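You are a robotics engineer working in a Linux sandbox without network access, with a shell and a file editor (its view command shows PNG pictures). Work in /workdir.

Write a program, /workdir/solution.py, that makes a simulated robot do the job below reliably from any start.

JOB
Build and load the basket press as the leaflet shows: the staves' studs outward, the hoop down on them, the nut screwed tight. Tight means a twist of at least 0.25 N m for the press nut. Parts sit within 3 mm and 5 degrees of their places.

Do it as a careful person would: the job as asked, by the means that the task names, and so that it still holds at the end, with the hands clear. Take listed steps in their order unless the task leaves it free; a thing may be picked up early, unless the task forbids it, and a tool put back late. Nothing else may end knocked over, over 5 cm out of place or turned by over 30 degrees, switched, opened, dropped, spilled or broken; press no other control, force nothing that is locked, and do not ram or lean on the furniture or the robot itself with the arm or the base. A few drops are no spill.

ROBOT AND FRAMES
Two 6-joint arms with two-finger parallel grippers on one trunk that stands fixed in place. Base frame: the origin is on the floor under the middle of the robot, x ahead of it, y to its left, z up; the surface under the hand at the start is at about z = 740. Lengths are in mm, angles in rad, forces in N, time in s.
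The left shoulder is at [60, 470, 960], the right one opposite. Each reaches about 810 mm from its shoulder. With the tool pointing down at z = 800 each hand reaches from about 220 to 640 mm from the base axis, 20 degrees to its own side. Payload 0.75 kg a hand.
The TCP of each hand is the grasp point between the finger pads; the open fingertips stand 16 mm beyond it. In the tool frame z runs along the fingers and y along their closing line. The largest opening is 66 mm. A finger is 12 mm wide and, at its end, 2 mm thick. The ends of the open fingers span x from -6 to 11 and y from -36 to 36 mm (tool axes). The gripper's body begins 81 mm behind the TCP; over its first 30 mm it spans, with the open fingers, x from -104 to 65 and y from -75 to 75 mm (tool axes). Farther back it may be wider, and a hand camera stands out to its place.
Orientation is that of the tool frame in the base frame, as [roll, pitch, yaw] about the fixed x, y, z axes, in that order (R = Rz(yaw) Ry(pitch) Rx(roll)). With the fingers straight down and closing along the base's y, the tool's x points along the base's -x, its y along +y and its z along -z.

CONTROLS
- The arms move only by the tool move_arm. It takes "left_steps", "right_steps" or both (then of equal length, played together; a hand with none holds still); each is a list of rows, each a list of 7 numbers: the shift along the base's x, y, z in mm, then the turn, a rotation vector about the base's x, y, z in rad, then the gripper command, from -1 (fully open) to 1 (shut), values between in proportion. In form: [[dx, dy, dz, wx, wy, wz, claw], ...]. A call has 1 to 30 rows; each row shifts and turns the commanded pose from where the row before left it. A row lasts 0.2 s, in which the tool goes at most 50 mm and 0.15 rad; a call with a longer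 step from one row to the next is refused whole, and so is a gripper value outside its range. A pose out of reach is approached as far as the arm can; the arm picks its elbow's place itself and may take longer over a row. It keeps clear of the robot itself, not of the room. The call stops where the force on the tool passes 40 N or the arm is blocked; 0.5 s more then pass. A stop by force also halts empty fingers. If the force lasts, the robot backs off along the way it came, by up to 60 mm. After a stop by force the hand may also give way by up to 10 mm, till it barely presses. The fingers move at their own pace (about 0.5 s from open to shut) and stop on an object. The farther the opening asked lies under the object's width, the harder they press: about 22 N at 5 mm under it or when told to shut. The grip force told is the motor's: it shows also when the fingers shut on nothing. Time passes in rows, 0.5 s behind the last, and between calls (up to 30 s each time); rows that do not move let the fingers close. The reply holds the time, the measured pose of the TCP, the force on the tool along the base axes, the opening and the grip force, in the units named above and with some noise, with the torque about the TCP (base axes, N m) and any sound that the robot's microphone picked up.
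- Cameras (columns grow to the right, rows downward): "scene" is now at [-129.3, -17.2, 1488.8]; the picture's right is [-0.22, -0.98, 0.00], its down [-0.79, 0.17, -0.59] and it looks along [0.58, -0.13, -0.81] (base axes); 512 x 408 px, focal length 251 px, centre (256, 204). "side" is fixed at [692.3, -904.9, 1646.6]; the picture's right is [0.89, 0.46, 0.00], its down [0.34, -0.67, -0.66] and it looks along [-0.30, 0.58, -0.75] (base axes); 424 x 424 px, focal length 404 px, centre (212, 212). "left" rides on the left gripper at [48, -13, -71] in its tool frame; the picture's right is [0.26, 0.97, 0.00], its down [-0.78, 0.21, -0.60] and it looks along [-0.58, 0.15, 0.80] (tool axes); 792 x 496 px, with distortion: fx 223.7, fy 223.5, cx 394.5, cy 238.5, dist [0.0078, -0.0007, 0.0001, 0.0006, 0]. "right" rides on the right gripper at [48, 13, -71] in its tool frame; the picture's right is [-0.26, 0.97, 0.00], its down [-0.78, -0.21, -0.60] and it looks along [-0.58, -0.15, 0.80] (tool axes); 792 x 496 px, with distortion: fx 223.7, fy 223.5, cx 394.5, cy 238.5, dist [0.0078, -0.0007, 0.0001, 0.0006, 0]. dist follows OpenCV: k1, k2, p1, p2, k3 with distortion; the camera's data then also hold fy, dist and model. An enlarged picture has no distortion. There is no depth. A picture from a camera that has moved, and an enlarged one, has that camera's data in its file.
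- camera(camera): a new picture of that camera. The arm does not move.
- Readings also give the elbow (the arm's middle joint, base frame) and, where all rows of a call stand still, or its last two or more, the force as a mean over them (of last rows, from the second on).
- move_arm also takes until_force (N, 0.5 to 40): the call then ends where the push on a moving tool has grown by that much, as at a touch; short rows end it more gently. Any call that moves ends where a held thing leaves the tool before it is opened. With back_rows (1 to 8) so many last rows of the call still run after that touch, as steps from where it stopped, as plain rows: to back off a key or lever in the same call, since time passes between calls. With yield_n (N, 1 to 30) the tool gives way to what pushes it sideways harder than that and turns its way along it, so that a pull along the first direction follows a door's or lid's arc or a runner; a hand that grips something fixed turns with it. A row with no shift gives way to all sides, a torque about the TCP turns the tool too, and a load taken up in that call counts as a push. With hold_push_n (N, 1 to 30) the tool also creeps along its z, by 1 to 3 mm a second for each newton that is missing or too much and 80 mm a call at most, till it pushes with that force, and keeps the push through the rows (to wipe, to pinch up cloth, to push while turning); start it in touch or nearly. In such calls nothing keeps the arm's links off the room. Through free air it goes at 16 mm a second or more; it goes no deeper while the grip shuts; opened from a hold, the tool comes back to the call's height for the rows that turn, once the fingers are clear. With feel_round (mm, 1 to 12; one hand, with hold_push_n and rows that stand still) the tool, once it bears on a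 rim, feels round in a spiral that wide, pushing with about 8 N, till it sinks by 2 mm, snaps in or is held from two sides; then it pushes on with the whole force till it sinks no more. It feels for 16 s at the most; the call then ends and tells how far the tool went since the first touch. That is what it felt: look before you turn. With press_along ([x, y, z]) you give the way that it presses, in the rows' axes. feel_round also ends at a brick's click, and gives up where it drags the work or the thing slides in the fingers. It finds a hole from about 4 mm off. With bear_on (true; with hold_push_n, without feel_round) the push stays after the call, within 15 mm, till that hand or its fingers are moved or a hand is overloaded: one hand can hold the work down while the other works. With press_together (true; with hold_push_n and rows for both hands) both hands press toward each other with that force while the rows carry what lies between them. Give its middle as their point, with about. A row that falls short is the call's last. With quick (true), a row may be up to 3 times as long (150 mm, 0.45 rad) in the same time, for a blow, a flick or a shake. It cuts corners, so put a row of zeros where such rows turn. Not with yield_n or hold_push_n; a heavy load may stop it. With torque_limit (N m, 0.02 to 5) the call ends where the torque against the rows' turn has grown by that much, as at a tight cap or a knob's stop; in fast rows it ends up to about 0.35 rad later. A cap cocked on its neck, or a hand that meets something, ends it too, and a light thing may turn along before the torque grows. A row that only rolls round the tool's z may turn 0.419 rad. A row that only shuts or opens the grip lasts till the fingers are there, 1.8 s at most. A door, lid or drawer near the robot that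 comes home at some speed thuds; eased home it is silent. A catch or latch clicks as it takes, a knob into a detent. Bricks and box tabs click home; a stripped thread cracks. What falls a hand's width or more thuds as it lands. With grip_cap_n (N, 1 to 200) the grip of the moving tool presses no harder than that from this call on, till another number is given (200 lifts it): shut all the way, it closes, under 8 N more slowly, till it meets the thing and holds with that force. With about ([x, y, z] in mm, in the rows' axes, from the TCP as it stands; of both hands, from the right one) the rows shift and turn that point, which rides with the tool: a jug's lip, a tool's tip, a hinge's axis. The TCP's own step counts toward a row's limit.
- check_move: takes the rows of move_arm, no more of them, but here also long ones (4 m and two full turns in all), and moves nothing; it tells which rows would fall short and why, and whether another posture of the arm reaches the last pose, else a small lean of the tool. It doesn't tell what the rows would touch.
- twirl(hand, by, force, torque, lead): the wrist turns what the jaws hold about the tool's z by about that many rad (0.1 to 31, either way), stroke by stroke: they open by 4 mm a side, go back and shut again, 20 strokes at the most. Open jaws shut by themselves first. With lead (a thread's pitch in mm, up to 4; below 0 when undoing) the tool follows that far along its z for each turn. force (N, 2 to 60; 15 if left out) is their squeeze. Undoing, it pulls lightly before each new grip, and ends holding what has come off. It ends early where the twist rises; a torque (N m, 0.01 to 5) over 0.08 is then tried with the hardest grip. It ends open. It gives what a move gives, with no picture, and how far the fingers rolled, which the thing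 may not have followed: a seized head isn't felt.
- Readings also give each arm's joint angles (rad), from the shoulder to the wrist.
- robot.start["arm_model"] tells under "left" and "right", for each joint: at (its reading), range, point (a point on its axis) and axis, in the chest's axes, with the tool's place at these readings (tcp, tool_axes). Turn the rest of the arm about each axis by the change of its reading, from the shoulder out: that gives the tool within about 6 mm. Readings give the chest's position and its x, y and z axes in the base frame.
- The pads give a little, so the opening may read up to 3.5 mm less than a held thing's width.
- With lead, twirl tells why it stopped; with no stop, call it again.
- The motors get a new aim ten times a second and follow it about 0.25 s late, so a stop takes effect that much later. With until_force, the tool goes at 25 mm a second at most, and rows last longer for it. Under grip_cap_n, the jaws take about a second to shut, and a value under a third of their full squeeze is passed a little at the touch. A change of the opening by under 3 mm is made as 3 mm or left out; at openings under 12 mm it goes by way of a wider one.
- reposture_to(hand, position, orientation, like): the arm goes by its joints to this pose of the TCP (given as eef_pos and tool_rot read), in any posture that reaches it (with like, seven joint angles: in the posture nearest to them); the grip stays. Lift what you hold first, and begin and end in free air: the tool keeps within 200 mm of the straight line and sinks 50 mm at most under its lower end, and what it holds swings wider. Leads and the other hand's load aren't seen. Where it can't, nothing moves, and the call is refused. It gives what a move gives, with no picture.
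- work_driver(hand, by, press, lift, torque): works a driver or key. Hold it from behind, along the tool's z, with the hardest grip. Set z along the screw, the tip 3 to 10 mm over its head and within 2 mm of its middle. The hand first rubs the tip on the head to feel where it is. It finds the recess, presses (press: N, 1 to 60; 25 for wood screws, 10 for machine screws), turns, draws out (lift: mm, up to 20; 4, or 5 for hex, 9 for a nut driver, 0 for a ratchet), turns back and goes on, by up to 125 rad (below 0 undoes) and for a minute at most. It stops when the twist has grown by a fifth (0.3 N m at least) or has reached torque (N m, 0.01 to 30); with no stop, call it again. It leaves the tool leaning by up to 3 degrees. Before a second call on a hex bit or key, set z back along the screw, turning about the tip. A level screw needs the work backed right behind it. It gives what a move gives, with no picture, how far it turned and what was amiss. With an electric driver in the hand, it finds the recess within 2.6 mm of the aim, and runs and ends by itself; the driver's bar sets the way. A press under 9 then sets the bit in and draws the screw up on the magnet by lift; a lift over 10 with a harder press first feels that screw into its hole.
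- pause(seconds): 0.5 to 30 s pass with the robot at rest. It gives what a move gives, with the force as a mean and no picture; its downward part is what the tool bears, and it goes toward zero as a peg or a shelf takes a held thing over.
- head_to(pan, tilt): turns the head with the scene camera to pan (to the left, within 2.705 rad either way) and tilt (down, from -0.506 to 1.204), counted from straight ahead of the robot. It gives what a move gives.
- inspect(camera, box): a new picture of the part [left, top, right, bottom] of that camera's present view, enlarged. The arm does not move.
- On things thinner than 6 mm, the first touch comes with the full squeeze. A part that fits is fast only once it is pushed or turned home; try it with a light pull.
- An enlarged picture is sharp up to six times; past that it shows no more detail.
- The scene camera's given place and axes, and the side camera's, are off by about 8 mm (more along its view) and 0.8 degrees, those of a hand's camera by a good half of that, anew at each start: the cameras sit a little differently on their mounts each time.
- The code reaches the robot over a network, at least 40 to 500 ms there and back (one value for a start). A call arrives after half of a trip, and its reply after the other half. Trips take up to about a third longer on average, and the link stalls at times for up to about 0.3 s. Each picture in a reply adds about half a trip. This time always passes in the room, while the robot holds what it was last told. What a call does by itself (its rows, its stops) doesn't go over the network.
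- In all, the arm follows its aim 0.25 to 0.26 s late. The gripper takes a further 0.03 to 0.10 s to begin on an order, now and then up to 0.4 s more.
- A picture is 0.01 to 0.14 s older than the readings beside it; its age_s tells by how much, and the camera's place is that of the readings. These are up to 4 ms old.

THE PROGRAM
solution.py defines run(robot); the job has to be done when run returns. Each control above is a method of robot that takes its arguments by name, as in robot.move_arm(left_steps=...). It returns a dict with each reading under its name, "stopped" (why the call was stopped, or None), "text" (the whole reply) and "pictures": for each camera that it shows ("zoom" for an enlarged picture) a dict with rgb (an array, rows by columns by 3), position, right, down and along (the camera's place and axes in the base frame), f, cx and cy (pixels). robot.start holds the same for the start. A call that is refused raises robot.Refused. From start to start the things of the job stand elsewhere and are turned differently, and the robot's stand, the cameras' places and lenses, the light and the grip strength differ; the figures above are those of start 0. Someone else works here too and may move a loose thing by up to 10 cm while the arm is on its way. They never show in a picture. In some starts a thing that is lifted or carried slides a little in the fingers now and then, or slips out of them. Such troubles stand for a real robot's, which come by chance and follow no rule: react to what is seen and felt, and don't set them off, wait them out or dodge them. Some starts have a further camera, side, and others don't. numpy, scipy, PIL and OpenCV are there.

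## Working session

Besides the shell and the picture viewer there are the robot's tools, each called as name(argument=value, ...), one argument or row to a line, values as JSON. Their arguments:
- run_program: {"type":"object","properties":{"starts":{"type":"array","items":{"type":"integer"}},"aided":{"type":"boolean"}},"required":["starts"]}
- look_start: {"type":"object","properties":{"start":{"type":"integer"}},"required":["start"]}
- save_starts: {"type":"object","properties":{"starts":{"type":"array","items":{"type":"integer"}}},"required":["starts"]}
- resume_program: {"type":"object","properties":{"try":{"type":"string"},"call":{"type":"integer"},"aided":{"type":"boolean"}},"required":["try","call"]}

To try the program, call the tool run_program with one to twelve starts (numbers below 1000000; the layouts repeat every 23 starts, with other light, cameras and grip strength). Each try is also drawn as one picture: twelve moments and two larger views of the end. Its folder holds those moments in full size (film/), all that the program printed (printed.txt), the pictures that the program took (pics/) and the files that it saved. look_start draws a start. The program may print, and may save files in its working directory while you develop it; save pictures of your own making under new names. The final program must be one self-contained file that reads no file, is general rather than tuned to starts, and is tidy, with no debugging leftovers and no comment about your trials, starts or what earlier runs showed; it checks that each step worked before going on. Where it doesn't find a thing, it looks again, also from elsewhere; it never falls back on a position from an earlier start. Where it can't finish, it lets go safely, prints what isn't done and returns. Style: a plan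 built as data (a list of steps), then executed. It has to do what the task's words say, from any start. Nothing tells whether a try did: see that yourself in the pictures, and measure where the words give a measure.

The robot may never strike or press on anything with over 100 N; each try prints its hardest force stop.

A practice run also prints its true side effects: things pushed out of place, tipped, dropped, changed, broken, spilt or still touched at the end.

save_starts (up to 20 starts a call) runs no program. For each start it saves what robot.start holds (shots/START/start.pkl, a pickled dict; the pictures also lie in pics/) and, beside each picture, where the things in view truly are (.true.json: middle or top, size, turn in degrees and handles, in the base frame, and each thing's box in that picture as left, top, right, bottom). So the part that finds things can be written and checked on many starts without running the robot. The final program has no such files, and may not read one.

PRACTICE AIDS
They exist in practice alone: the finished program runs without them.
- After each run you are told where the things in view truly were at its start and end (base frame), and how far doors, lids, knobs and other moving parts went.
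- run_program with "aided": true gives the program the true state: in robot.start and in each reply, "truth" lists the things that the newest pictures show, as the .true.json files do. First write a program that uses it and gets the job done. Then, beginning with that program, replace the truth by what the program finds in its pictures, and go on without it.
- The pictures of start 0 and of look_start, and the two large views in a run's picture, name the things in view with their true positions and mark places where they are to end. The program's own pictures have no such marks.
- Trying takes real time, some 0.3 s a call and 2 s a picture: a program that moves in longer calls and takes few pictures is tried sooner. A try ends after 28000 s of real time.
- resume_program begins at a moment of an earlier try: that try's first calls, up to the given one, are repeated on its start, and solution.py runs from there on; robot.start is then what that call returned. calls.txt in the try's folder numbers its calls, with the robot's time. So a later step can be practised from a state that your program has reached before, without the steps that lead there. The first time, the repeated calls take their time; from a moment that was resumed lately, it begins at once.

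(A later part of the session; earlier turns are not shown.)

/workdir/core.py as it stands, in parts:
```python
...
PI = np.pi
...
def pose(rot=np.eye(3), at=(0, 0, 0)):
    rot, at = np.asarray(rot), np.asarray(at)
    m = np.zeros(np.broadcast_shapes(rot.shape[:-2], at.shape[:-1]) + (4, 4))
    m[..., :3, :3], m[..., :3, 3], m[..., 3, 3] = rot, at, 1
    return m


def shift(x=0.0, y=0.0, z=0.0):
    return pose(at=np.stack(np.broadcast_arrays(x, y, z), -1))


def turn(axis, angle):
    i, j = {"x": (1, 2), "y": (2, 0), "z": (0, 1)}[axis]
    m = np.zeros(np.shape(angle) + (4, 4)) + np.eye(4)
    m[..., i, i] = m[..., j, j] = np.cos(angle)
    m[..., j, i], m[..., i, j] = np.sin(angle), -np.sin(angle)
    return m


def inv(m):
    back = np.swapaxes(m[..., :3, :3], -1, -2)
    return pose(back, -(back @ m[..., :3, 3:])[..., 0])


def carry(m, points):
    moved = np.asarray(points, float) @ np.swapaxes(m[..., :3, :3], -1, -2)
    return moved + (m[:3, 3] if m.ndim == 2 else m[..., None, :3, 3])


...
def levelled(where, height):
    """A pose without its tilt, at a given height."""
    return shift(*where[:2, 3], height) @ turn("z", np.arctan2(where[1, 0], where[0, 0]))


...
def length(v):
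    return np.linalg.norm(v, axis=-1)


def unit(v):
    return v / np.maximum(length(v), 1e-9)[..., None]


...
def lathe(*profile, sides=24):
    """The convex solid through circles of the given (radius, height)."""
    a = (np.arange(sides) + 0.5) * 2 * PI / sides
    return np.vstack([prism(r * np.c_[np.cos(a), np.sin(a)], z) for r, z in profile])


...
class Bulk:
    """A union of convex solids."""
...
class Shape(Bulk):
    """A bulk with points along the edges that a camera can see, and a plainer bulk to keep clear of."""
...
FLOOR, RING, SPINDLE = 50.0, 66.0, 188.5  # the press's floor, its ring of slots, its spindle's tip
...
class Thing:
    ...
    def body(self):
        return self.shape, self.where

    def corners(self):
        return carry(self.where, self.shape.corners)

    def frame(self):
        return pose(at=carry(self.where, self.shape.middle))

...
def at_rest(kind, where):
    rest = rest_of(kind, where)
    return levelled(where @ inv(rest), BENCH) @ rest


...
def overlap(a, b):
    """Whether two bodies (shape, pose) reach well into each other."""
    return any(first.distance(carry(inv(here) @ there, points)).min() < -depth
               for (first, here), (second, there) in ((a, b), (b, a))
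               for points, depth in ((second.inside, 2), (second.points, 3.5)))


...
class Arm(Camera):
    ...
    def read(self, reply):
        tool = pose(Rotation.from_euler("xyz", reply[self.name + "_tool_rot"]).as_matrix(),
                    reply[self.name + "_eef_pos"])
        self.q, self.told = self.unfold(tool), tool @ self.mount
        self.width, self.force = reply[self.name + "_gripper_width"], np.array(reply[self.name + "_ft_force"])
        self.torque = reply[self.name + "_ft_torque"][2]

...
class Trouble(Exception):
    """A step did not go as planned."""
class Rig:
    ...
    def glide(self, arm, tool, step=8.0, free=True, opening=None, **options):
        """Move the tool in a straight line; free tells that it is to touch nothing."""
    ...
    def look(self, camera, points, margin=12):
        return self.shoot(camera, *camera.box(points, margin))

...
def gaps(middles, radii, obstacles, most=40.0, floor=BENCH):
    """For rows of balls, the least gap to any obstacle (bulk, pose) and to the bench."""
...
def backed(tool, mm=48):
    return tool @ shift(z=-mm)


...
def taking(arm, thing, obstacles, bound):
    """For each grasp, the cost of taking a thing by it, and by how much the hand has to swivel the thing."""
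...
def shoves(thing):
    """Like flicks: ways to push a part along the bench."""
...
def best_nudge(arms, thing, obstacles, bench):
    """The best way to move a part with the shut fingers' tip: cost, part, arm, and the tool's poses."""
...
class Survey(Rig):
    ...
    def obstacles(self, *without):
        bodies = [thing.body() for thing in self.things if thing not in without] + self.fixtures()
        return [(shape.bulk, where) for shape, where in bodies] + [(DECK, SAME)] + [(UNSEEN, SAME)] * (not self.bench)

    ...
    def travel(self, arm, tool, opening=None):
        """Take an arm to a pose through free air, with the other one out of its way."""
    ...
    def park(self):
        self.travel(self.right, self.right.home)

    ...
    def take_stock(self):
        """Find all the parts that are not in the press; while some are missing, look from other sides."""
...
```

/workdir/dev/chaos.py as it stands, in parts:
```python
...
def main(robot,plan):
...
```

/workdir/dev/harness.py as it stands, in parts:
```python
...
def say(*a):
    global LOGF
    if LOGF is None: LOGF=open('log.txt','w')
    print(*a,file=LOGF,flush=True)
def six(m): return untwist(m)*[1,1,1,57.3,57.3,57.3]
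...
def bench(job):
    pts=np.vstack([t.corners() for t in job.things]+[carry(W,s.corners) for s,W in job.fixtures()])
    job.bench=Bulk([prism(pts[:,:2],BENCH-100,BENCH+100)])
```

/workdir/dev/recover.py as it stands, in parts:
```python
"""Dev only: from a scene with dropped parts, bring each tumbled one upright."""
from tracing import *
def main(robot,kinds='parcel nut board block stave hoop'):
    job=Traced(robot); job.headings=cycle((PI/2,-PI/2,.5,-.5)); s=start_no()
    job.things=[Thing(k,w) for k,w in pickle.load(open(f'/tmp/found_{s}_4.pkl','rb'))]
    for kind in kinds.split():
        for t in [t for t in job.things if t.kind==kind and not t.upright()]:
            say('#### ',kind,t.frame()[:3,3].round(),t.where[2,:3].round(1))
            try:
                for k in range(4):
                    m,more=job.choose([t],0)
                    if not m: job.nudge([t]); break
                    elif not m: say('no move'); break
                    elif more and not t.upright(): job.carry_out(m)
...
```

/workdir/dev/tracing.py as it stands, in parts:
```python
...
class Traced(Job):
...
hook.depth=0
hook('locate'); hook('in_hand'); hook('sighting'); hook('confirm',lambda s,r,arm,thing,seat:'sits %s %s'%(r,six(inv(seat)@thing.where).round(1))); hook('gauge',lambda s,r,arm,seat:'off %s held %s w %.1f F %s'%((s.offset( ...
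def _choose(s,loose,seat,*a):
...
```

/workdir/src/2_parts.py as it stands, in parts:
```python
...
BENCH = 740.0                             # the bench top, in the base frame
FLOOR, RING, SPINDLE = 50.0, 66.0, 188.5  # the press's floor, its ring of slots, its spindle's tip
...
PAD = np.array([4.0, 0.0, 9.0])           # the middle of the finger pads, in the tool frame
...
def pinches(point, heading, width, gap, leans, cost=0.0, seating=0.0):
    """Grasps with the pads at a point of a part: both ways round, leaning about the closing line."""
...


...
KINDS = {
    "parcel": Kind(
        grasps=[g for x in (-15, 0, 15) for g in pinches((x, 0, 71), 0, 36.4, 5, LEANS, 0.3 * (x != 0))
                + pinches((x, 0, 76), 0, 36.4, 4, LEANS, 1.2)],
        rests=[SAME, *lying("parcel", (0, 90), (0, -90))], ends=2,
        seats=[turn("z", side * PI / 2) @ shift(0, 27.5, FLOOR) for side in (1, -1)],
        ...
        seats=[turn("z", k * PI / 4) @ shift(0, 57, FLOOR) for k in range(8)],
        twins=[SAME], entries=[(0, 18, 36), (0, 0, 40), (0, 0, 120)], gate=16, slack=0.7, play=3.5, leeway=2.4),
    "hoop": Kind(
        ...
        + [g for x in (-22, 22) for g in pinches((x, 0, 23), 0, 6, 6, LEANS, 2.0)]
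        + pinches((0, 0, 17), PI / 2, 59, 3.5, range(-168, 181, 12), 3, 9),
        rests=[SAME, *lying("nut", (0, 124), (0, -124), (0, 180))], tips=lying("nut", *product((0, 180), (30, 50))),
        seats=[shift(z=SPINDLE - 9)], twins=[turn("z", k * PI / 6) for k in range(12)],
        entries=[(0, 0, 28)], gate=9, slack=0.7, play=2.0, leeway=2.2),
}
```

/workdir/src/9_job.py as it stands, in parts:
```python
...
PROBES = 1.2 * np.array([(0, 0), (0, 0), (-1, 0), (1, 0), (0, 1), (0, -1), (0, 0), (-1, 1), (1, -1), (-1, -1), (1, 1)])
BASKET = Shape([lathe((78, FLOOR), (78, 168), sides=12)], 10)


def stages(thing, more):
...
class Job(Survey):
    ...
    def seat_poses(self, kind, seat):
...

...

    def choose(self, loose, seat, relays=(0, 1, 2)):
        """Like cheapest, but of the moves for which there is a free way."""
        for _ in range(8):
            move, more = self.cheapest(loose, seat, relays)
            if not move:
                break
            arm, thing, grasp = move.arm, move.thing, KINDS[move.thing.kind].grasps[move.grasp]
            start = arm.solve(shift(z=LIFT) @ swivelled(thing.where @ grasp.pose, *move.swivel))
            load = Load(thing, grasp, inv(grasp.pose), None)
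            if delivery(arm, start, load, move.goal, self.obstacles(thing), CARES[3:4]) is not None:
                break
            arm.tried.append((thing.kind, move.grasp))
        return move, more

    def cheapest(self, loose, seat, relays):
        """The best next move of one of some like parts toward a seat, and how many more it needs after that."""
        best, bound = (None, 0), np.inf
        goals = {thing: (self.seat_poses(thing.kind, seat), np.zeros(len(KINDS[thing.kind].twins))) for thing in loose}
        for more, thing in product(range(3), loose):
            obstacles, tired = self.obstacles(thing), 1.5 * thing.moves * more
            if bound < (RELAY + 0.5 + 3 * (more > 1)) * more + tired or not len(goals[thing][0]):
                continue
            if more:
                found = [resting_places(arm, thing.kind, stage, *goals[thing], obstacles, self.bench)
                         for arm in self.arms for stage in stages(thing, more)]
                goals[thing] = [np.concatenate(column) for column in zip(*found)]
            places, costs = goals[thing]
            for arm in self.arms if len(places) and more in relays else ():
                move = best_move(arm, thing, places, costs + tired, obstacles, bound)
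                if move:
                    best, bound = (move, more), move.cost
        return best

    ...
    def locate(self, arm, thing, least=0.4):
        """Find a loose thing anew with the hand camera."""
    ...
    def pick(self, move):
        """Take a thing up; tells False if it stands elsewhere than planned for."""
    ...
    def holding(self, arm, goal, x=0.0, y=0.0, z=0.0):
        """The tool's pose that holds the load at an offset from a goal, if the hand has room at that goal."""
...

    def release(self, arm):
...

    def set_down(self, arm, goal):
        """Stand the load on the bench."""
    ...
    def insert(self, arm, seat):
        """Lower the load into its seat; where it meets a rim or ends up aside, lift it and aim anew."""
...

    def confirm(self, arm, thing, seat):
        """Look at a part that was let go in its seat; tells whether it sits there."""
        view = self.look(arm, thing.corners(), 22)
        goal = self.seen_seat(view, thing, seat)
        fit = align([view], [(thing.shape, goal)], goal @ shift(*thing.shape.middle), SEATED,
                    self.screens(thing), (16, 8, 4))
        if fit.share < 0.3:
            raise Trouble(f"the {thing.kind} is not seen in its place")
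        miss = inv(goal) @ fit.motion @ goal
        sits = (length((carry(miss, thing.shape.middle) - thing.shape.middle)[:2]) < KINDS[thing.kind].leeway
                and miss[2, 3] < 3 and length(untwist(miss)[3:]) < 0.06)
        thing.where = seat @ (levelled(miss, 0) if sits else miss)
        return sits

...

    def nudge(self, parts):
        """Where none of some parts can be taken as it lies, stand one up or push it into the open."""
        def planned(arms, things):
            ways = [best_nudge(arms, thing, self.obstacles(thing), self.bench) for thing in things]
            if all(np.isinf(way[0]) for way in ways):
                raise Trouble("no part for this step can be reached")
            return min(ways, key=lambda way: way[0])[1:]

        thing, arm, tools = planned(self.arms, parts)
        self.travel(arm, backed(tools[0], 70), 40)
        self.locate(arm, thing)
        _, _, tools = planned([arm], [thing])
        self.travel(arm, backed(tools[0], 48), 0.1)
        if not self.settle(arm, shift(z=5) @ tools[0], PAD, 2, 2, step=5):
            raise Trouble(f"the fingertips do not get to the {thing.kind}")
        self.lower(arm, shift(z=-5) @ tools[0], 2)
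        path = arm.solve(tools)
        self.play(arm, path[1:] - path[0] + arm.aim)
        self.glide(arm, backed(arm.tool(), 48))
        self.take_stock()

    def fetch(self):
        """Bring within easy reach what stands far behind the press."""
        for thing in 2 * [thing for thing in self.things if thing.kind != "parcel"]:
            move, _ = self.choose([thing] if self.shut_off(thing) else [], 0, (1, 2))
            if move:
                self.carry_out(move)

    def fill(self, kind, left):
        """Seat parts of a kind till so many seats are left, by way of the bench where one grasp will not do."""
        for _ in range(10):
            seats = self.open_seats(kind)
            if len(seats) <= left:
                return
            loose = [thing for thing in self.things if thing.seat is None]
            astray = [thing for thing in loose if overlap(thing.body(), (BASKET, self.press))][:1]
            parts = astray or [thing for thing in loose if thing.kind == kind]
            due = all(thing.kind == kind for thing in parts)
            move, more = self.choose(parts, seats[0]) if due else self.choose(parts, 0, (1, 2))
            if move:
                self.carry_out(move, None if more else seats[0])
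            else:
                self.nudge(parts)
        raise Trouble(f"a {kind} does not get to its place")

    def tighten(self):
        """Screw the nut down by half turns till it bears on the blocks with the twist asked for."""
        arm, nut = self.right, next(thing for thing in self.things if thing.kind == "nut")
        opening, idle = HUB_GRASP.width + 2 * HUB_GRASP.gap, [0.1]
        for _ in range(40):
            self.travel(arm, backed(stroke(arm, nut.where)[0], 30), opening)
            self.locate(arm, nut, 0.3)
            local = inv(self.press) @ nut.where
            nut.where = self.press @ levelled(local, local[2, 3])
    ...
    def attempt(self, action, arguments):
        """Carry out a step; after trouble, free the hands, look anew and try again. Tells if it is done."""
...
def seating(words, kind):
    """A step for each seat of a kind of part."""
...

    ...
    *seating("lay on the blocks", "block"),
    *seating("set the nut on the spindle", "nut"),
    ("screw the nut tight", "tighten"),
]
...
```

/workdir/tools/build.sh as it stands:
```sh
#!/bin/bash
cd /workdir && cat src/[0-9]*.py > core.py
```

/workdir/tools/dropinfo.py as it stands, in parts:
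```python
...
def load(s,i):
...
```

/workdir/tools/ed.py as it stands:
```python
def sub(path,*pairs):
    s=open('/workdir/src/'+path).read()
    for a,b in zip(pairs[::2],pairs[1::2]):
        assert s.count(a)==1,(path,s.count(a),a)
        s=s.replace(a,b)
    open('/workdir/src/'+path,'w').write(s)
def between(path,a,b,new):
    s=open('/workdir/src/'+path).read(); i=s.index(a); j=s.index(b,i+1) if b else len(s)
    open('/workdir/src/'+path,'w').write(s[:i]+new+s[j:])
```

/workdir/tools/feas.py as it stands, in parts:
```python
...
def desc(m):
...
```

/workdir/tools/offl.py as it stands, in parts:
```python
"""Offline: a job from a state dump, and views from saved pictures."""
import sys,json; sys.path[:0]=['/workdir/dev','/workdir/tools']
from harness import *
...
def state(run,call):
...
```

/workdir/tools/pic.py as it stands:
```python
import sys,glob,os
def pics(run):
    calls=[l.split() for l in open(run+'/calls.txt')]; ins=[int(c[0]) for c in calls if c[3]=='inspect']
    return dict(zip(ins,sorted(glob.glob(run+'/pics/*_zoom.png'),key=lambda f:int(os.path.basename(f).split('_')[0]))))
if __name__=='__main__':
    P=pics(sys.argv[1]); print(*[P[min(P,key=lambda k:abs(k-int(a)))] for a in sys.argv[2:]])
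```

```bash
cd /workdir; cat > /tmp/e2.py <<'E'
import sys; sys.path.insert(0,'/workdir/tools')
from ed import *
sub('2_parts.py','play=3.5, leeway=2.4)','play=3.5, leeway=4.2)')
sub('9_job.py',
'''BASKET = Shape([lathe((78, FLOOR), (78, 168), sides=12)], 10)
''','''BASKET = Shape([lathe((78, FLOOR), (78, 168), sides=12)], 10)
APRON = Bulk([lathe((140, 0), (140, 10), sides=12)])  # the bench round a part that is hemmed in
''',
'''    def choose(self, loose, seat, relays=(0, 1, 2)):''','''    def choose(self, loose, seat, relays=(0, 1, 2), shunned=()):''',
'''self.cheapest(loose, seat, relays)''','''self.cheapest(loose, seat, relays, shunned)''',
'''    def cheapest(self, loose, seat, relays):''','''    def cheapest(self, loose, seat, relays, shunned):''',
'''*goals[thing], obstacles, self.bench)''','''*goals[thing], [*obstacles, *shunned], self.bench)''',
'''            else:
                self.nudge(parts)
''','''            elif not self.nudge(parts):
                self.make_room(parts)
''')
between('9_job.py','    def nudge(self, parts):','''        self.travel(arm, backed(tools[0], 48), 0.1)''','''    def nudge(self, parts):
        """Where none of some parts can be taken as it lies, stand one up or push it into the open; tells if so."""
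        ways = [best_nudge(self.arms, thing, self.obstacles(thing), self.bench) for thing in parts]
        if all(np.isinf(way[0]) for way in ways):
            return False
        _, thing, arm, tools = min(ways, key=lambda way: way[0])
        self.travel(arm, backed(tools[0], 70), 40)
        self.locate(arm, thing)
        cost, _, _, tools = best_nudge([arm], thing, self.obstacles(thing), self.bench)
        if np.isinf(cost):
            return False
''')
sub('9_job.py','''        self.take_stock()

    def fetch(self):''','''        self.take_stock()
        return True

    def make_room(self, parts):
        """Carry off the nearest loose thing that hems in one of some parts."""
        aprons = [(APRON, levelled(part.frame(), BENCH)) for part in parts]
        nearby = [(length((thing.frame() - where)[:2, 3]), thing) for thing, (_, where) in product(self.things, aprons)
                  if thing.seat is None and thing not in parts]
        for distance, thing in sorted(nearby, key=lambda entry: entry[0]):
            move, _ = self.choose([thing] if distance < 160 else [], 0, (1, 2), aprons)
            if move:
                return self.carry_out(move)
        raise Trouble("no part for this step can be reached")

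    def fetch(self):''')
E
python3 /tmp/e2.py && bash tools/build.sh && awk 'length>120{print FILENAME": "FNR": "length}' src/*.py
cat > tools/stuck.py <<'E'
"""Dry run of fill from a state dump: moves and nudges are taken as done."""
import sys; sys.path[:0]=['/workdir/dev','/workdir/tools']
from offl import *
from feas import desc
def dry(job,kind,left):
    def carry_out(m,seat=None):
        print('   ',desc(m),m.thing.frame()[:3,3].round(),'->',m.goal[:3,3].round(),seat,flush=True); m.thing.moves+=1; m.thing.seat=seat; m.thing.where=m.goal if seat is not None else at_rest(m.thing.kind,m.goal)
    def nudge(parts):
        ways=[best_nudge(job.arms,t,job.obstacles(t),job.bench) for t in parts]
        if all(np.isinf(w[0]) for w in ways): return False
        c,t,arm,tools=min(ways,key=lambda w:w[0]); d=(tools[-1]-tools[0])[:3,3]*(1,1,0); print('   ','SHOVE' if len(tools)>9 else 'FLICK',t.kind,arm.name,'%.1f'%c,d.round(),flush=True)
        if len(tools)>9: t.where=shift(*unit(d)*45)@t.where
        else: t.where=shift(*(t.frame()[:2,3]+unit(d)[:2]*58),BENCH)@turn('z',np.arctan2(t.where[1,0],t.where[0,0]))
        return True
    job.carry_out=carry_out; job.nudge=nudge
    try: job.fill(kind,left); print('  done')
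    except Trouble as e: print('  TROUBLE',e)
if __name__=='__main__':
    job=state(sys.argv[1],int(sys.argv[2]))
    if len(sys.argv)>4: job.things=[Thing(k,w) for k,w in pickle.load(open(sys.argv[4],'rb'))]
    dry(job,sys.argv[3],0)
E
export OMP_NUM_THREADS=1; (python3 tools/stuck.py runs/044_start103 447 parcel; python3 tools/stuck.py runs/029_start52 9999 parcel /tmp/found_52_4.pkl) > /tmp/s1 2>&1 & (python3 tools/stuck.py runs/029_start101 9999 parcel /tmp/found_101_4.pkl; python3 tools/stuck.py runs/029_start54 9999 nut /tmp/found_54_4.pkl) > /tmp/s2 2>&1; wait; cat /tmp/s1 /tmp/s2
```

```text
    stL10/30/30:3.2 [491. -37. 792.] -> [280. 120. 740.] None
    SHOVE parcel left 9.1 [-67.   0.   0.]
    nuR26/0/0:2.2 [299. -80. 756.] -> [ 460. -560.  740.] None
    SHOVE parcel right 7.7 [26. 62.  0.]
    SHOVE parcel right 7.3 [-62.  26.   0.]
    SHOVE parcel left 6.2 [-62. -26.   0.]
    paR36/44/75:9.1~-0.67,0 [291.  10. 769.] -> [ 420. -400.  740.] None
    paR36/30/30:1.5 [ 420. -400.  780.] -> [ 404. -151.  790.] 0
  done
    blR26/15/15:3.0 [ 412. -107.  819.] -> [ 320. -500.  740.] None
    paR36/15/15:2.8 [330.   1. 780.] -> [ 457. -149.  790.] 1
    paR36/49/75:5.9 [360.  52. 768.] -> [ 420. -540.  740.] None
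    paR36/30/30:1.5 [ 420. -540.  780.] -> [ 402. -149.  790.] 0
  done
    stR36/1/0:10.9 [ 503. -128.  814.] -> [ 426. -605.  745.] None
    blR26/15/15:3.2 [443. -15. 754.] -> [ 480. -500.  740.] None
    boR13/15/15:2.8 [ 313. -211.  753.] -> [ 340. -460.  740.] None
    stR36/8/78:7.7 [ 273. -121.  746.] -> [ 320. -300.  740.] None
    stL36/44/42:6.9 [418.  23. 746.] -> [300.  20. 740.] None
  TROUBLE no part for this step can be reached
    stR36/16/16:9.6 [238. -15. 746.] -> [ 254. -355.  745.] None
    stL10/9/20:12.0~0.67,4 [417.  89. 773.] -> [304. 168. 758.] None
    stL10/0/0:2.4 [436.  71. 791.] -> [340. 320. 740.] None
  TROUBLE no part for this step can be reached
```

```bash
cd /workdir; python3 - <<'E'
import cv2,numpy as np
a=cv2.imread('/tmp/found_54_4.jpg'); b=cv2.imread('/tmp/found_101_4.jpg'); print(a.shape,b.shape)
def crop(im):
    h=im.shape[0]; y=h//2-230; return im[y:y+480,700:1350]
cv2.imwrite('/tmp/a.jpg',np.hstack([crop(a),crop(b)]))
E
```

```text
(816, 1536, 3) (816, 2048, 3)
```

View /tmp/a.jpg

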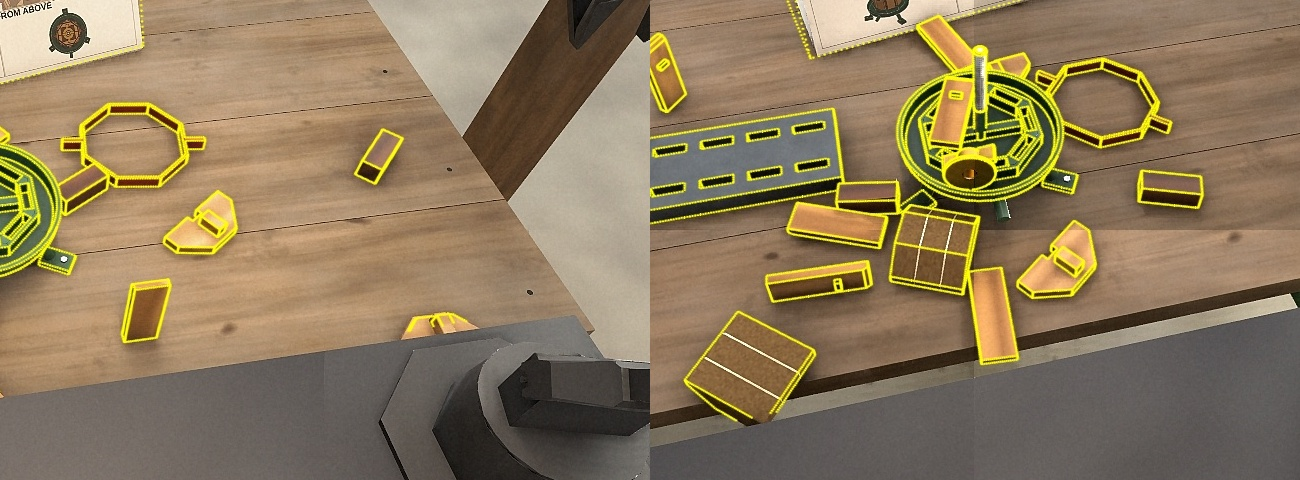

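```bash
cd /workdir; cat > /tmp/e3.py <<'E'
import sys; sys.path.insert(0,'/workdir/tools')
from ed import *
sub('2_parts.py',
'''        + pinches((0, 0, 17), PI / 2, 59, 3.5, range(-168, 181, 12), 3, 9),
''','''        + pinches((0, 0, 17), PI / 2, 59, 3.5, range(-168, 181, 12), 3, 9)
        + [g._replace(pose=turn("z", side * PI / 2 + a) @ turn("x", -PI / 2) @ g.pose) for side, a in
           product((0, 2), (-0.5, 0, 0.5)) for g in pinches((0, -1.85, 22), 0, 3.7, 4, (-25, 0, 25), 3, 9)],
''')
E
python3 /tmp/e3.py && bash tools/build.sh; export OMP_NUM_THREADS=1; python3 -c "
from core import *
np.set_printoptions(precision=2,suppress=True)
g=KINDS['nut'].grasps[-53]; print(len(KINDS['nut'].grasps)); print(g.pose@shift(*PAD))"; (K=nut python3 tools/dropplan.py 101:4 102:4) > /tmp/s1 2>&1 & (K=nut python3 tools/dropplan.py 54:4) > /tmp/s2 2>&1; wait; cat /tmp/s1 /tmp/s2
```

```text
206
[[ 0.    1.   -0.    0.  ]
 [ 0.98 -0.   -0.21  0.  ]
 [-0.21  0.   -0.98 17.  ]
 [ 0.    0.    0.    1.  ]]
101 nut [ 418. -129.  818.] up [-0.3  1.   0. ] nuR4/18/60:6.8> nuR26/0/0:0.5 6s
102 nut [225. -14. 756.] up [-0.1 -0.8 -0.6] nuR4/38/48:10.0~0.22,0> nuR26/0/0:0.5 10s
54 nut [318. -30. 757.] up [ 0.1  0.8 -0.6] !! 9s
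```

```bash
cd /workdir; python3 - <<'E'
import cv2,numpy as np
a=cv2.imread('/tmp/found_54_4.jpg'); cv2.imwrite('/tmp/a.jpg',cv2.resize(a[250:560,330:830],None,fx=1.6,fy=1.6))
E
cat > /tmp/t.py <<'E'
import sys; sys.path[:0]=['/workdir/dev','/workdir/tools']
from offl import *
job=state('runs/029_start54',9999); T=[Thing(k,w) for k,w in pickle.load(open('/tmp/found_54_4.pkl','rb'))]; n=[t for t in T if t.kind=='nut'][0]; job.things=[n]
print(six(job.press),n.frame()[:3,3],n.where[:3,:3])
for a in job.arms: c=taking(a,n,job.obstacles(n),40)[0]; print(a.name,np.isfinite(c).sum(),c.min())
print(best_nudge(job.arms,n,job.obstacles(n),job.bench)[0])
for cost,path,places in shoves(n):
    P=n.shape.points[::4]; room=gaps(carry(places,P),np.zeros(len(P)),job.obstacles(n),60.,floor=0); print((path[-1]-path[0]).round(),room.round(),job.bench.distance(carry(places,n.shape.middle[None])[:,0]).round(), gaps(path[None]+(0,0,30),np.zeros(len(path)),job.obstacles(n),floor=0).round())
E
OMP_NUM_THREADS=1 python3 /tmp/t.py
```

```text
[427.55 -50.67 740.     0.     0.    -0.29] [318.18 -29.61 756.87] [[ 0.97 -0.01  0.23]
 [ 0.18 -0.58 -0.79]
 [ 0.15  0.81 -0.56]]
right 0 inf
left 0 inf
inf
[67.  0.  0.] [  1. -10. -20. -27.] [-83. -83. -83. -83.] [1.]
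[62. 26.  0.] [  1.  -7. -15. -22.] [-83. -83. -83. -83.] [4.]
[47. 47.  0.] [ 1. -3. -8. -9.] [-83. -83. -83. -83.] [4.]
[26. 62.  0.] [1. 1. 1. 5.] [-83. -83. -83. -83.] [-2.]
[ 0. 67.  0.] [ 1.  6. 10. 18.] [-83. -83. -83. -83.] [-5.]
[-26.  62.   0.] [ 1.  9. 19. 29.] [-83. -81. -75. -68.] [-5.]
[-47.  47.   0.] [ 1. 12. 22. 31.] [-83. -77. -65. -54.] [-17.]
[-62.  26.   0.] [ 1. 12. 16. 24.] [-83. -74. -60. -45.] [-21.]
[-67.   0.   0.] [ 1.  8. 14. 17.] [-83. -73. -58. -43.] [-21.]
[-62. -26.   0.] [1. 3. 4. 9.] [-83. -74. -60. -46.] [-18.]
[-47. -47.   0.] [ 1. -2. -4.  2.] [-83. -77. -66. -54.] [-2.]
[-26. -62.   0.] [ 1. -5. -5.  2.] [-83. -82. -75. -68.] [1.]
[  0. -67.   0.] [ 1. -7. -2. -1.] [-83. -83. -83. -83.] [-2.]
[ 26. -62.   0.] [  1.  -6. -10. -15.] [-83. -83. -83. -83.] [-2.]
[ 47. -47.   0.] [  1.  -9. -18. -26.] [-83. -83. -83. -83.] [3.]
[ 62. -26.   0.] [  1. -11. -22. -31.] [-83. -83. -83. -83.] [2.]
```

View /tmp/a.jpg

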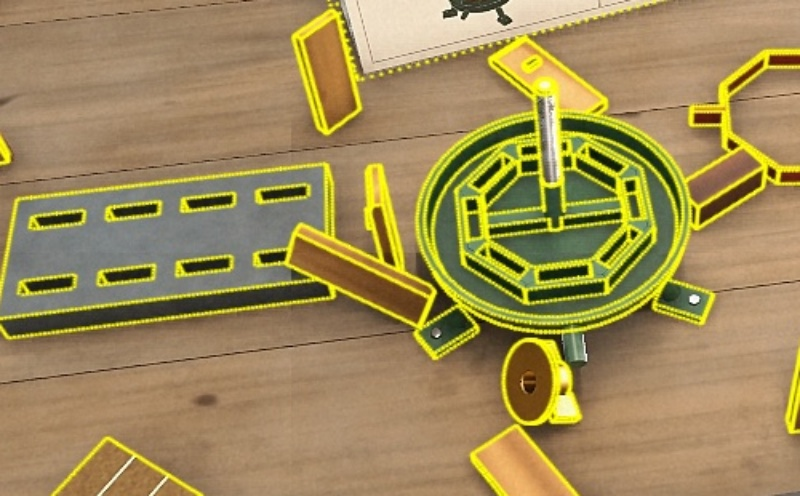

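```bash
cd /workdir; cat > solution.py <<'E'
import sys
sys.path.insert(0,'/workdir/dev')
from recover import *
def run(robot): main(robot,'nut')
E
python3 -c "import sys; sys.path.insert(0,'dev'); import recover"
```

```text
(no output)
```

resume_program(
  try="029_start102",
  call=455,
)

```text
start 102: the program ran to its end; ended at 930 s after 30 calls; force stops 0; side effects: none; picture: runs/045_start102/film.png
truly, at the start (base frame, mm): oak stave middle [654.0, 111.0, 792.0], turned 174.0 degrees; oak stave middle [271.0, 210.0, 792.0], turned -66.0 degrees; oak stave middle [586.0, -30.0, 792.0], turned -93.0 degrees; oak stave middle [545.0, -213.0, 792.0], turned -163.0 degrees; oak stave middle [447.0, 327.0, 792.0], turned 137.0 degrees; oak stave middle [545.0, 320.0, 792.0], turned -14.0 degrees; oak stave middle [444.0, -35.0, 792.0], turned -152.0 degrees; oak stave middle [615.0, 244.0, 792.0], turned -164.0 degrees; iron hoop middle [501.0, -397.0, 748.0], turned -99.0 degrees; pomace parcel middle [318.0, 91.0, 780.0], turned -135.0 degrees; half board middle [251.0, -163.0, 753.0], turned -80.0 degrees; press block middle [382.0, -396.0, 753.0], turned 14.0 degrees; pomace parcel middle [359.0, 278.0, 780.0], turned 62.0 degrees; half board middle [314.0, -615.0, 753.0], turned 133.0 degrees; press block middle [495.0, -579.0, 753.0], turned -20.0 degrees; press nut middle [277.0, -43.0, 756.0], turned -50.0 degrees
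truly, at the end (base frame, mm): oak stave middle [578.0, 186.0, 756.0], turned -100.0 degrees; oak stave middle [274.0, 190.0, 792.0], turned -68.0 degrees; oak stave middle [458.0, -115.0, 830.0], turned -35.0 degrees; oak stave middle [566.0, -180.0, 746.0], turned 121.0 degrees; oak stave middle [340.0, 35.0, 758.0], turned 57.0 degrees; oak stave middle [545.0, 320.0, 792.0], turned -14.0 degrees; oak stave middle [444.0, -35.0, 792.0], turned -152.0 degrees; oak stave middle [615.0, 244.0, 792.0], turned -164.0 degrees; iron hoop middle [477.0, -257.0, 802.0], turned -67.0 degrees; pomace parcel middle [545.0, -299.0, 758.0], turned -57.0 degrees; half board middle [281.0, -193.0, 765.0], turned -19.0 degrees; press block middle [456.0, -274.0, 753.0], turned 134.0 degrees; pomace parcel middle [374.0, 228.0, 780.0], turned 74.0 degrees; half board middle [336.0, -625.0, 753.0], turned 133.0 degrees; press block middle [522.0, -578.0, 753.0], turned -18.0 degrees; press nut middle [450.0, -449.0, 756.0], turned 57.0 degrees
```

```bash
cd /workdir; cut -c1-200 runs/045_start102/log.txt | head -30
```

```text
restored /workdir/runs/041_start102/state_0455_870.2.pkl 0
####  nut [225. -14. 756.] [-0.1 -0.8 -0.6]
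== 455 nut 0 right from [232.  -4. 765.] to [ 450. -446.  761.] more 1 cost 10.0 w 3.7 pad [-11. -19.   2.] lean 48 swivel 0.22 0 8.9s
   459 locate 0.63/235 [-0.6  0.3  0.9 -0.9 -1.5 -1.6]
      grip 463 w 4.7 F [-0.2 -2.5  1.7]
   465 in_hand 0.69/126 [ 0.  -0.1  0.1 -3.2  2.4 -2.9]
   468 in_hand 0.72/125 [-1.8  0.1  0.  -3.3  3.5 -3.1]
   475 locate 0.73/244 [-1.1 -0.2  0.3 -0.1  0.  -1.2]
== 475 nut 0 right from [ 450. -446.  740.] to [ 428. -147.  920.] more 0 cost 0.5 w 26 pad [ 0.  0. 16.] lean 1 swivel 0.00 0 0.8s
RESULT nut [ 450. -446.  756.] [-0. -0.  1.]
```

```bash
cd /workdir; cat > /tmp/e4.py <<'E'
import sys; sys.path.insert(0,'/workdir/tools')
from ed import *
sub('9_job.py',
'''BASKET = Shape([lathe((78, FLOOR), (78, 168), sides=12)], 10)''','''BASKET = Shape([lathe((78, FLOOR), (78, 168), (30, SPINDLE), sides=12)], 10)''',
'''    def confirm(self, arm, thing, seat):
        """Look at a part that was let go in its seat; tells whether it sits there."""
        view = self.look(arm, thing.corners(), 22)
''','''    def confirm(self, camera, thing, seat, doubt=0.0):
        """Look at a part that was let go in its seat; tells whether it sits there, give or take some mm."""
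        view = self.look(camera, thing.corners(), 22)
''',
'''< KINDS[thing.kind].leeway
''','''< KINDS[thing.kind].leeway + doubt
''',
'''            astray = [thing for thing in loose if overlap(thing.body(), (BASKET, self.press))][:1]
            parts = astray or [thing for thing in loose if thing.kind == kind]
''','''            astray = [thing for thing in loose if overlap(thing.body(), (BASKET, self.press))]
            parts = [thing for thing in loose if thing.kind == kind]
            if astray:
                parts = [max(astray, key=lambda thing: thing.frame()[2, 3])]
                seats.sort(key=lambda k: length((self.seat_poses(kind, k)[0] - parts[0].frame())[:2, 3]))
''',
'''    def tighten(self):''','''    def set_nut(self):
        """Set the nut on the spindle, once the blocks, which nothing holds till then, are seen to sit still."""
        self.park()
        for thing in self.things:
            if thing.kind == "block" and thing.seat is not None:
                seat, thing.seat = thing.seat, None
                if self.confirm(self.scene, thing, self.seat_poses("block", seat)[0], 0.7):
                    thing.seat = seat
        self.fill("block", 0)
        self.fill("nut", 0)

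    def tighten(self):''',
'''    *seating("set the nut on the spindle", "nut"),
''','''    ("set the nut on the spindle", "set_nut"),
''')
s=open('/workdir/dev/tracing.py').read()
s=s.replace("lambda s,r,arm,thing,seat:'sits","lambda s,r,arm,thing,seat,*a:'sits"); open('/workdir/dev/tracing.py','w').write(s)
E
python3 /tmp/e4.py && bash tools/build.sh && awk 'length>120{print FILENAME": "FNR": "length}' src/*.py
cat > dev/review.py <<'E'
"""Dev only: how the head camera sees the blocks; then shift one and let set_nut deal with it."""
from tracing import *
def main(robot,push):
    job=Traced(robot); job.park(); B=[t for t in job.things if t.kind=='block']
    for t in B:
        seat,t.seat=t.seat,None; say('hand',seat,carry(inv(job.press),t.frame()[:3,3]).round(1))
        w=t.where; job.confirm(job.scene,t,job.seat_poses('block',seat)[0],.7); say('head',carry(inv(job.press),t.frame()[:3,3]).round(1)); t.seat=seat; t.where=w
    if push:
        t=B[0]; seat,t.seat=t.seat,None; w=t.where; m,_=job.choose([t],seat,(0,)); job.pick(m); job.set_down(m.arm,w@shift(0,push,0)@shift(z=-BENCH+w[2,3])@shift(z=BENCH-w[2,3])) if False else None
        goal=w@shift(0,push,0); job.glide(m.arm,job.holding(m.arm,goal,0,0,8)); job.glide(m.arm,job.holding(m.arm,goal,0,0,-1.5),step=2,free=False); job.release(m.arm); t.where=w; t.seat=seat
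        job.attempt('set_nut',())
E
cat > solution.py <<'E'
import sys
sys.path.insert(0,'/workdir/dev')
from review import *
def run(robot): main(robot,5)
E
python3 -c "import sys; sys.path.insert(0,'dev'); import review"; grep -h 'fill nut' runs/042_*/log.txt runs/044_*/log.txt
```

```text
## 635 fill nut 0 t=1357
## 648 fill nut 0 t=1421
## 598 fill nut 0 t=1185
## 683 fill nut 0 t=1477
## 738 fill nut 0 t=1422
## 686 fill nut 0 t=1355
## 1105 fill nut 0 t=2018
```

resume_program(
  try="042_start122",
  call=635,
)

```text
start 122: the program ran to its end; ended at 1483 s after 68 calls; force stops 0; side effects: none; picture: runs/046_start122/film.png
truly, at the start (base frame, mm): oak stave middle [530.0, -31.0, 792.0], turned 18.0 degrees; oak stave middle [297.0, 250.0, 792.0], turned -34.0 degrees; oak stave middle [447.0, 371.0, 792.0], turned 88.0 degrees; oak stave middle [562.0, -132.0, 792.0], turned -13.0 degrees; oak stave middle [551.0, 300.0, 792.0], turned 162.0 degrees; oak stave middle [458.0, 21.0, 792.0], turned 162.0 degrees; oak stave middle [511.0, 23.0, 792.0], turned 112.0 degrees; oak stave middle [391.0, 253.0, 792.0], turned 48.0 degrees; iron hoop middle [631.0, -387.0, 748.0], turned 134.0 degrees; pomace parcel middle [312.0, 157.0, 780.0], turned -35.0 degrees; half board middle [357.0, -282.0, 753.0], turned -94.0 degrees; press block middle [273.0, -424.0, 753.0], turned -134.0 degrees; pomace parcel middle [273.0, 342.0, 780.0], turned -106.0 degrees; half board middle [437.0, -417.0, 753.0], turned 52.0 degrees; press block middle [263.0, -212.0, 753.0], turned 49.0 degrees; press nut middle [274.0, -13.0, 756.0], turned 86.0 degrees
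truly, at the end (base frame, mm): oak stave middle [489.0, -100.0, 842.0], turned 90.0 degrees; oak stave middle [472.0, -142.0, 842.0], turned 45.0 degrees; oak stave middle [233.0, -146.0, 747.0], turned -129.0 degrees; oak stave middle [430.0, -40.0, 842.0], turned 180.0 degrees; oak stave middle [430.0, -159.0, 842.0], turned 0.0 degrees; oak stave middle [388.0, -57.0, 842.0], turned -135.0 degrees; oak stave middle [230.0, 21.0, 746.0], turned -42.0 degrees; oak stave middle [472.0, -58.0, 842.0], turned 135.0 degrees; iron hoop middle [429.0, -100.0, 872.0], turned -90.0 degrees; pomace parcel middle [403.0, -97.0, 830.0], turned 90.0 degrees; half board middle [456.0, -100.0, 883.0], turned -91.0 degrees; press block middle [429.0, -121.0, 895.0], turned -90.0 degrees; pomace parcel middle [458.0, -99.0, 830.0], turned -90.0 degrees; half board middle [405.0, -100.0, 883.0], turned 89.0 degrees; press block middle [430.0, -77.0, 895.0], turned -91.0 degrees; press nut middle [430.0, -100.0, 935.0], turned -149.0 degrees
```

```bash
cd /workdir; cut -c1-170 runs/046_start122/log.txt | grep -vE 'gauge|  off|grip'; ls runs/046_start122/film; cd runs/046_start122; f=$(ls o*confirm.jpg | head -1); python3 ../../tools/mont.py /tmp/m.jpg 2 0.9 $f $(ls o*confirm.jpg | sed -n 3p)
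```

```text
restored /workdir/runs/042_start122/state_0635_1357.3.pkl 2
hand 0 [ -0.3  22.6 154.8]
   637 confirm 0.62/1892 [ 0.4 -0.3 -0.  -0.  -0.  -0.1] | 0.85/129 [ 1.3  0.7 -0.3 -0.1 -0.4  1.1]
      sits True [1.4 0.6 0.  0.  0.  1.1]
head [ -1.1  22.7 154.8]
hand 1 [ -0.1 -21.8 154.8]
   638 confirm 0.62/1962 [ 0.4 -0.2 -0.1 -0.  -0.  -0.1] | 0.84/106 [-0.4  0.7 -0.1 -0.1 -0.6  0.1]
      sits True [-0.2  0.7  0.   0.   0.   0.1]
head [ -0.2 -21.5 154.8]
== 638 block 0 right from [427. -81. 882.] to [426. -82. 882.] more 0 cost 2.0 w 26 pad [ 0. 21. 24.] lean 1 swivel 0.00 0 0.4s
   641 locate 0.66/145 [-1.   0.3  0.6 -0.5 -0.   0.7]
   647 in_hand 0.83/77 [ 1.  -0.4 -0.9  0.6  0.5 -0.3]
## 653 set_nut t=1394
   656 confirm 0.59/1888 [ 0.6 -0.2  0.   0.   0.  -0.2] | 0.81/125 [ 0.5  4.4 -1.2 -0.3 -0.6  0.2]
      sits False [ 0.6  4.4 -1.2 -0.3 -0.6  0.2]
   657 confirm 0.56/1892 [ 0.5 -0.1  0.   0.  -0.  -0.2] | 0.84/105 [-0.3  0.7 -0.1 -0.1 -0.5 -0. ]
      sits True [-0.2  0.7  0.   0.   0.  -0. ]
== 657 block 0 right from [422. -82. 881.] to [426. -82. 882.] more 0 cost 2.2 w 26 pad [ 0. 21. 24.] lean 1 swivel 0.00 0 0.3s
   659 locate 0.75/128 [-1.   0.3  0.9  0.5  0.2  0.2]
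   665 in_hand 0.84/113 [-0.5  0.3 -0.9  0.8  0.5 -0.3]
   682 confirm 0.45/1375 [-0.4 -0.5  0.2  0.  -0.2 -0.3] | 0.74/170 [ 1.4 -0.3  0.3  0.3 -0.6 -0.1]
      sits True [ 1.5 -0.3  0.   0.   0.  -0.1]
== 682 nut 0 right from [272. -16. 741.] to [ 427. -104.  920.] more 0 cost 0.5 w 26 pad [ 0.  0. 16.] lean 1 swivel 0.00 0 1.6s
   684 locate 0.65/233 [-0.5  0.8 -1.6 -0.3  0.3 -0.3]
   689 in_hand 0.57/241 [-1.4 -0.3 -0.4 -0.  -0.5  1.2]
   703 confirm 0.50/1126 [-0.3 -0.4  0.   0.2 -0.  -0.2] | 0.66/232 [ 0.4 -0.2 -0.5  0.  -0.2 -1.2]
      sits True [ 0.4 -0.2  0.   0.   0.  -1.2]
00_482s.png
01_535s.png
02_596s.png
03_660s.png
04_741s.png
05_826s.png
06_873s.png
07_975s.png
08_1087s.png
09_1205s.png
10_1342s.png
11_1483s.png
```

View /tmp/m.jpg

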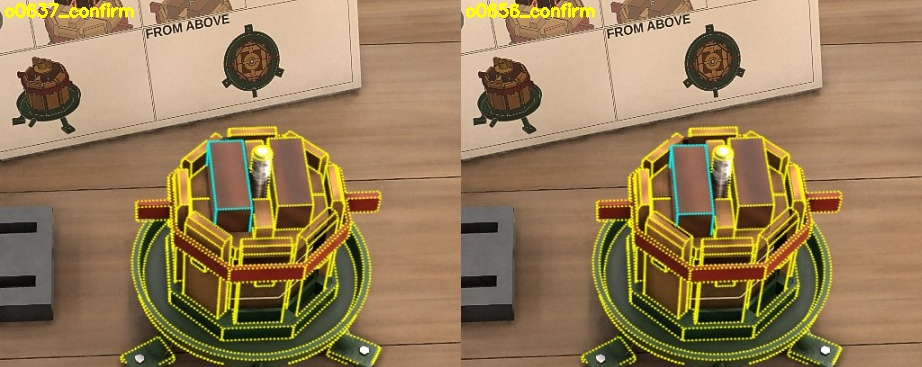

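```bash
cd /workdir && bash tools/build.sh && wc -l core.py && awk 'length>120' core.py | wc -l && time OMP_NUM_THREADS=1 python3 tools/smoke.py runs/028_start99 99 2>&1 | tail -30
```

```text
1980 core.py
0
Trouble: the fingers do not get round the stave
Trouble: the fingers do not get round the stave
Trouble: the fingers do not get round the stave
Trouble: the nut has seized above the blocks
Trouble: the nut has seized above the blocks
Trouble: the nut has seized above the blocks
Trouble: the nut has seized above the blocks
The press is built and the nut is tight.
701 calls 87s
real	1m29.001s
user	1m28.009s
sys	0m0.797s
```

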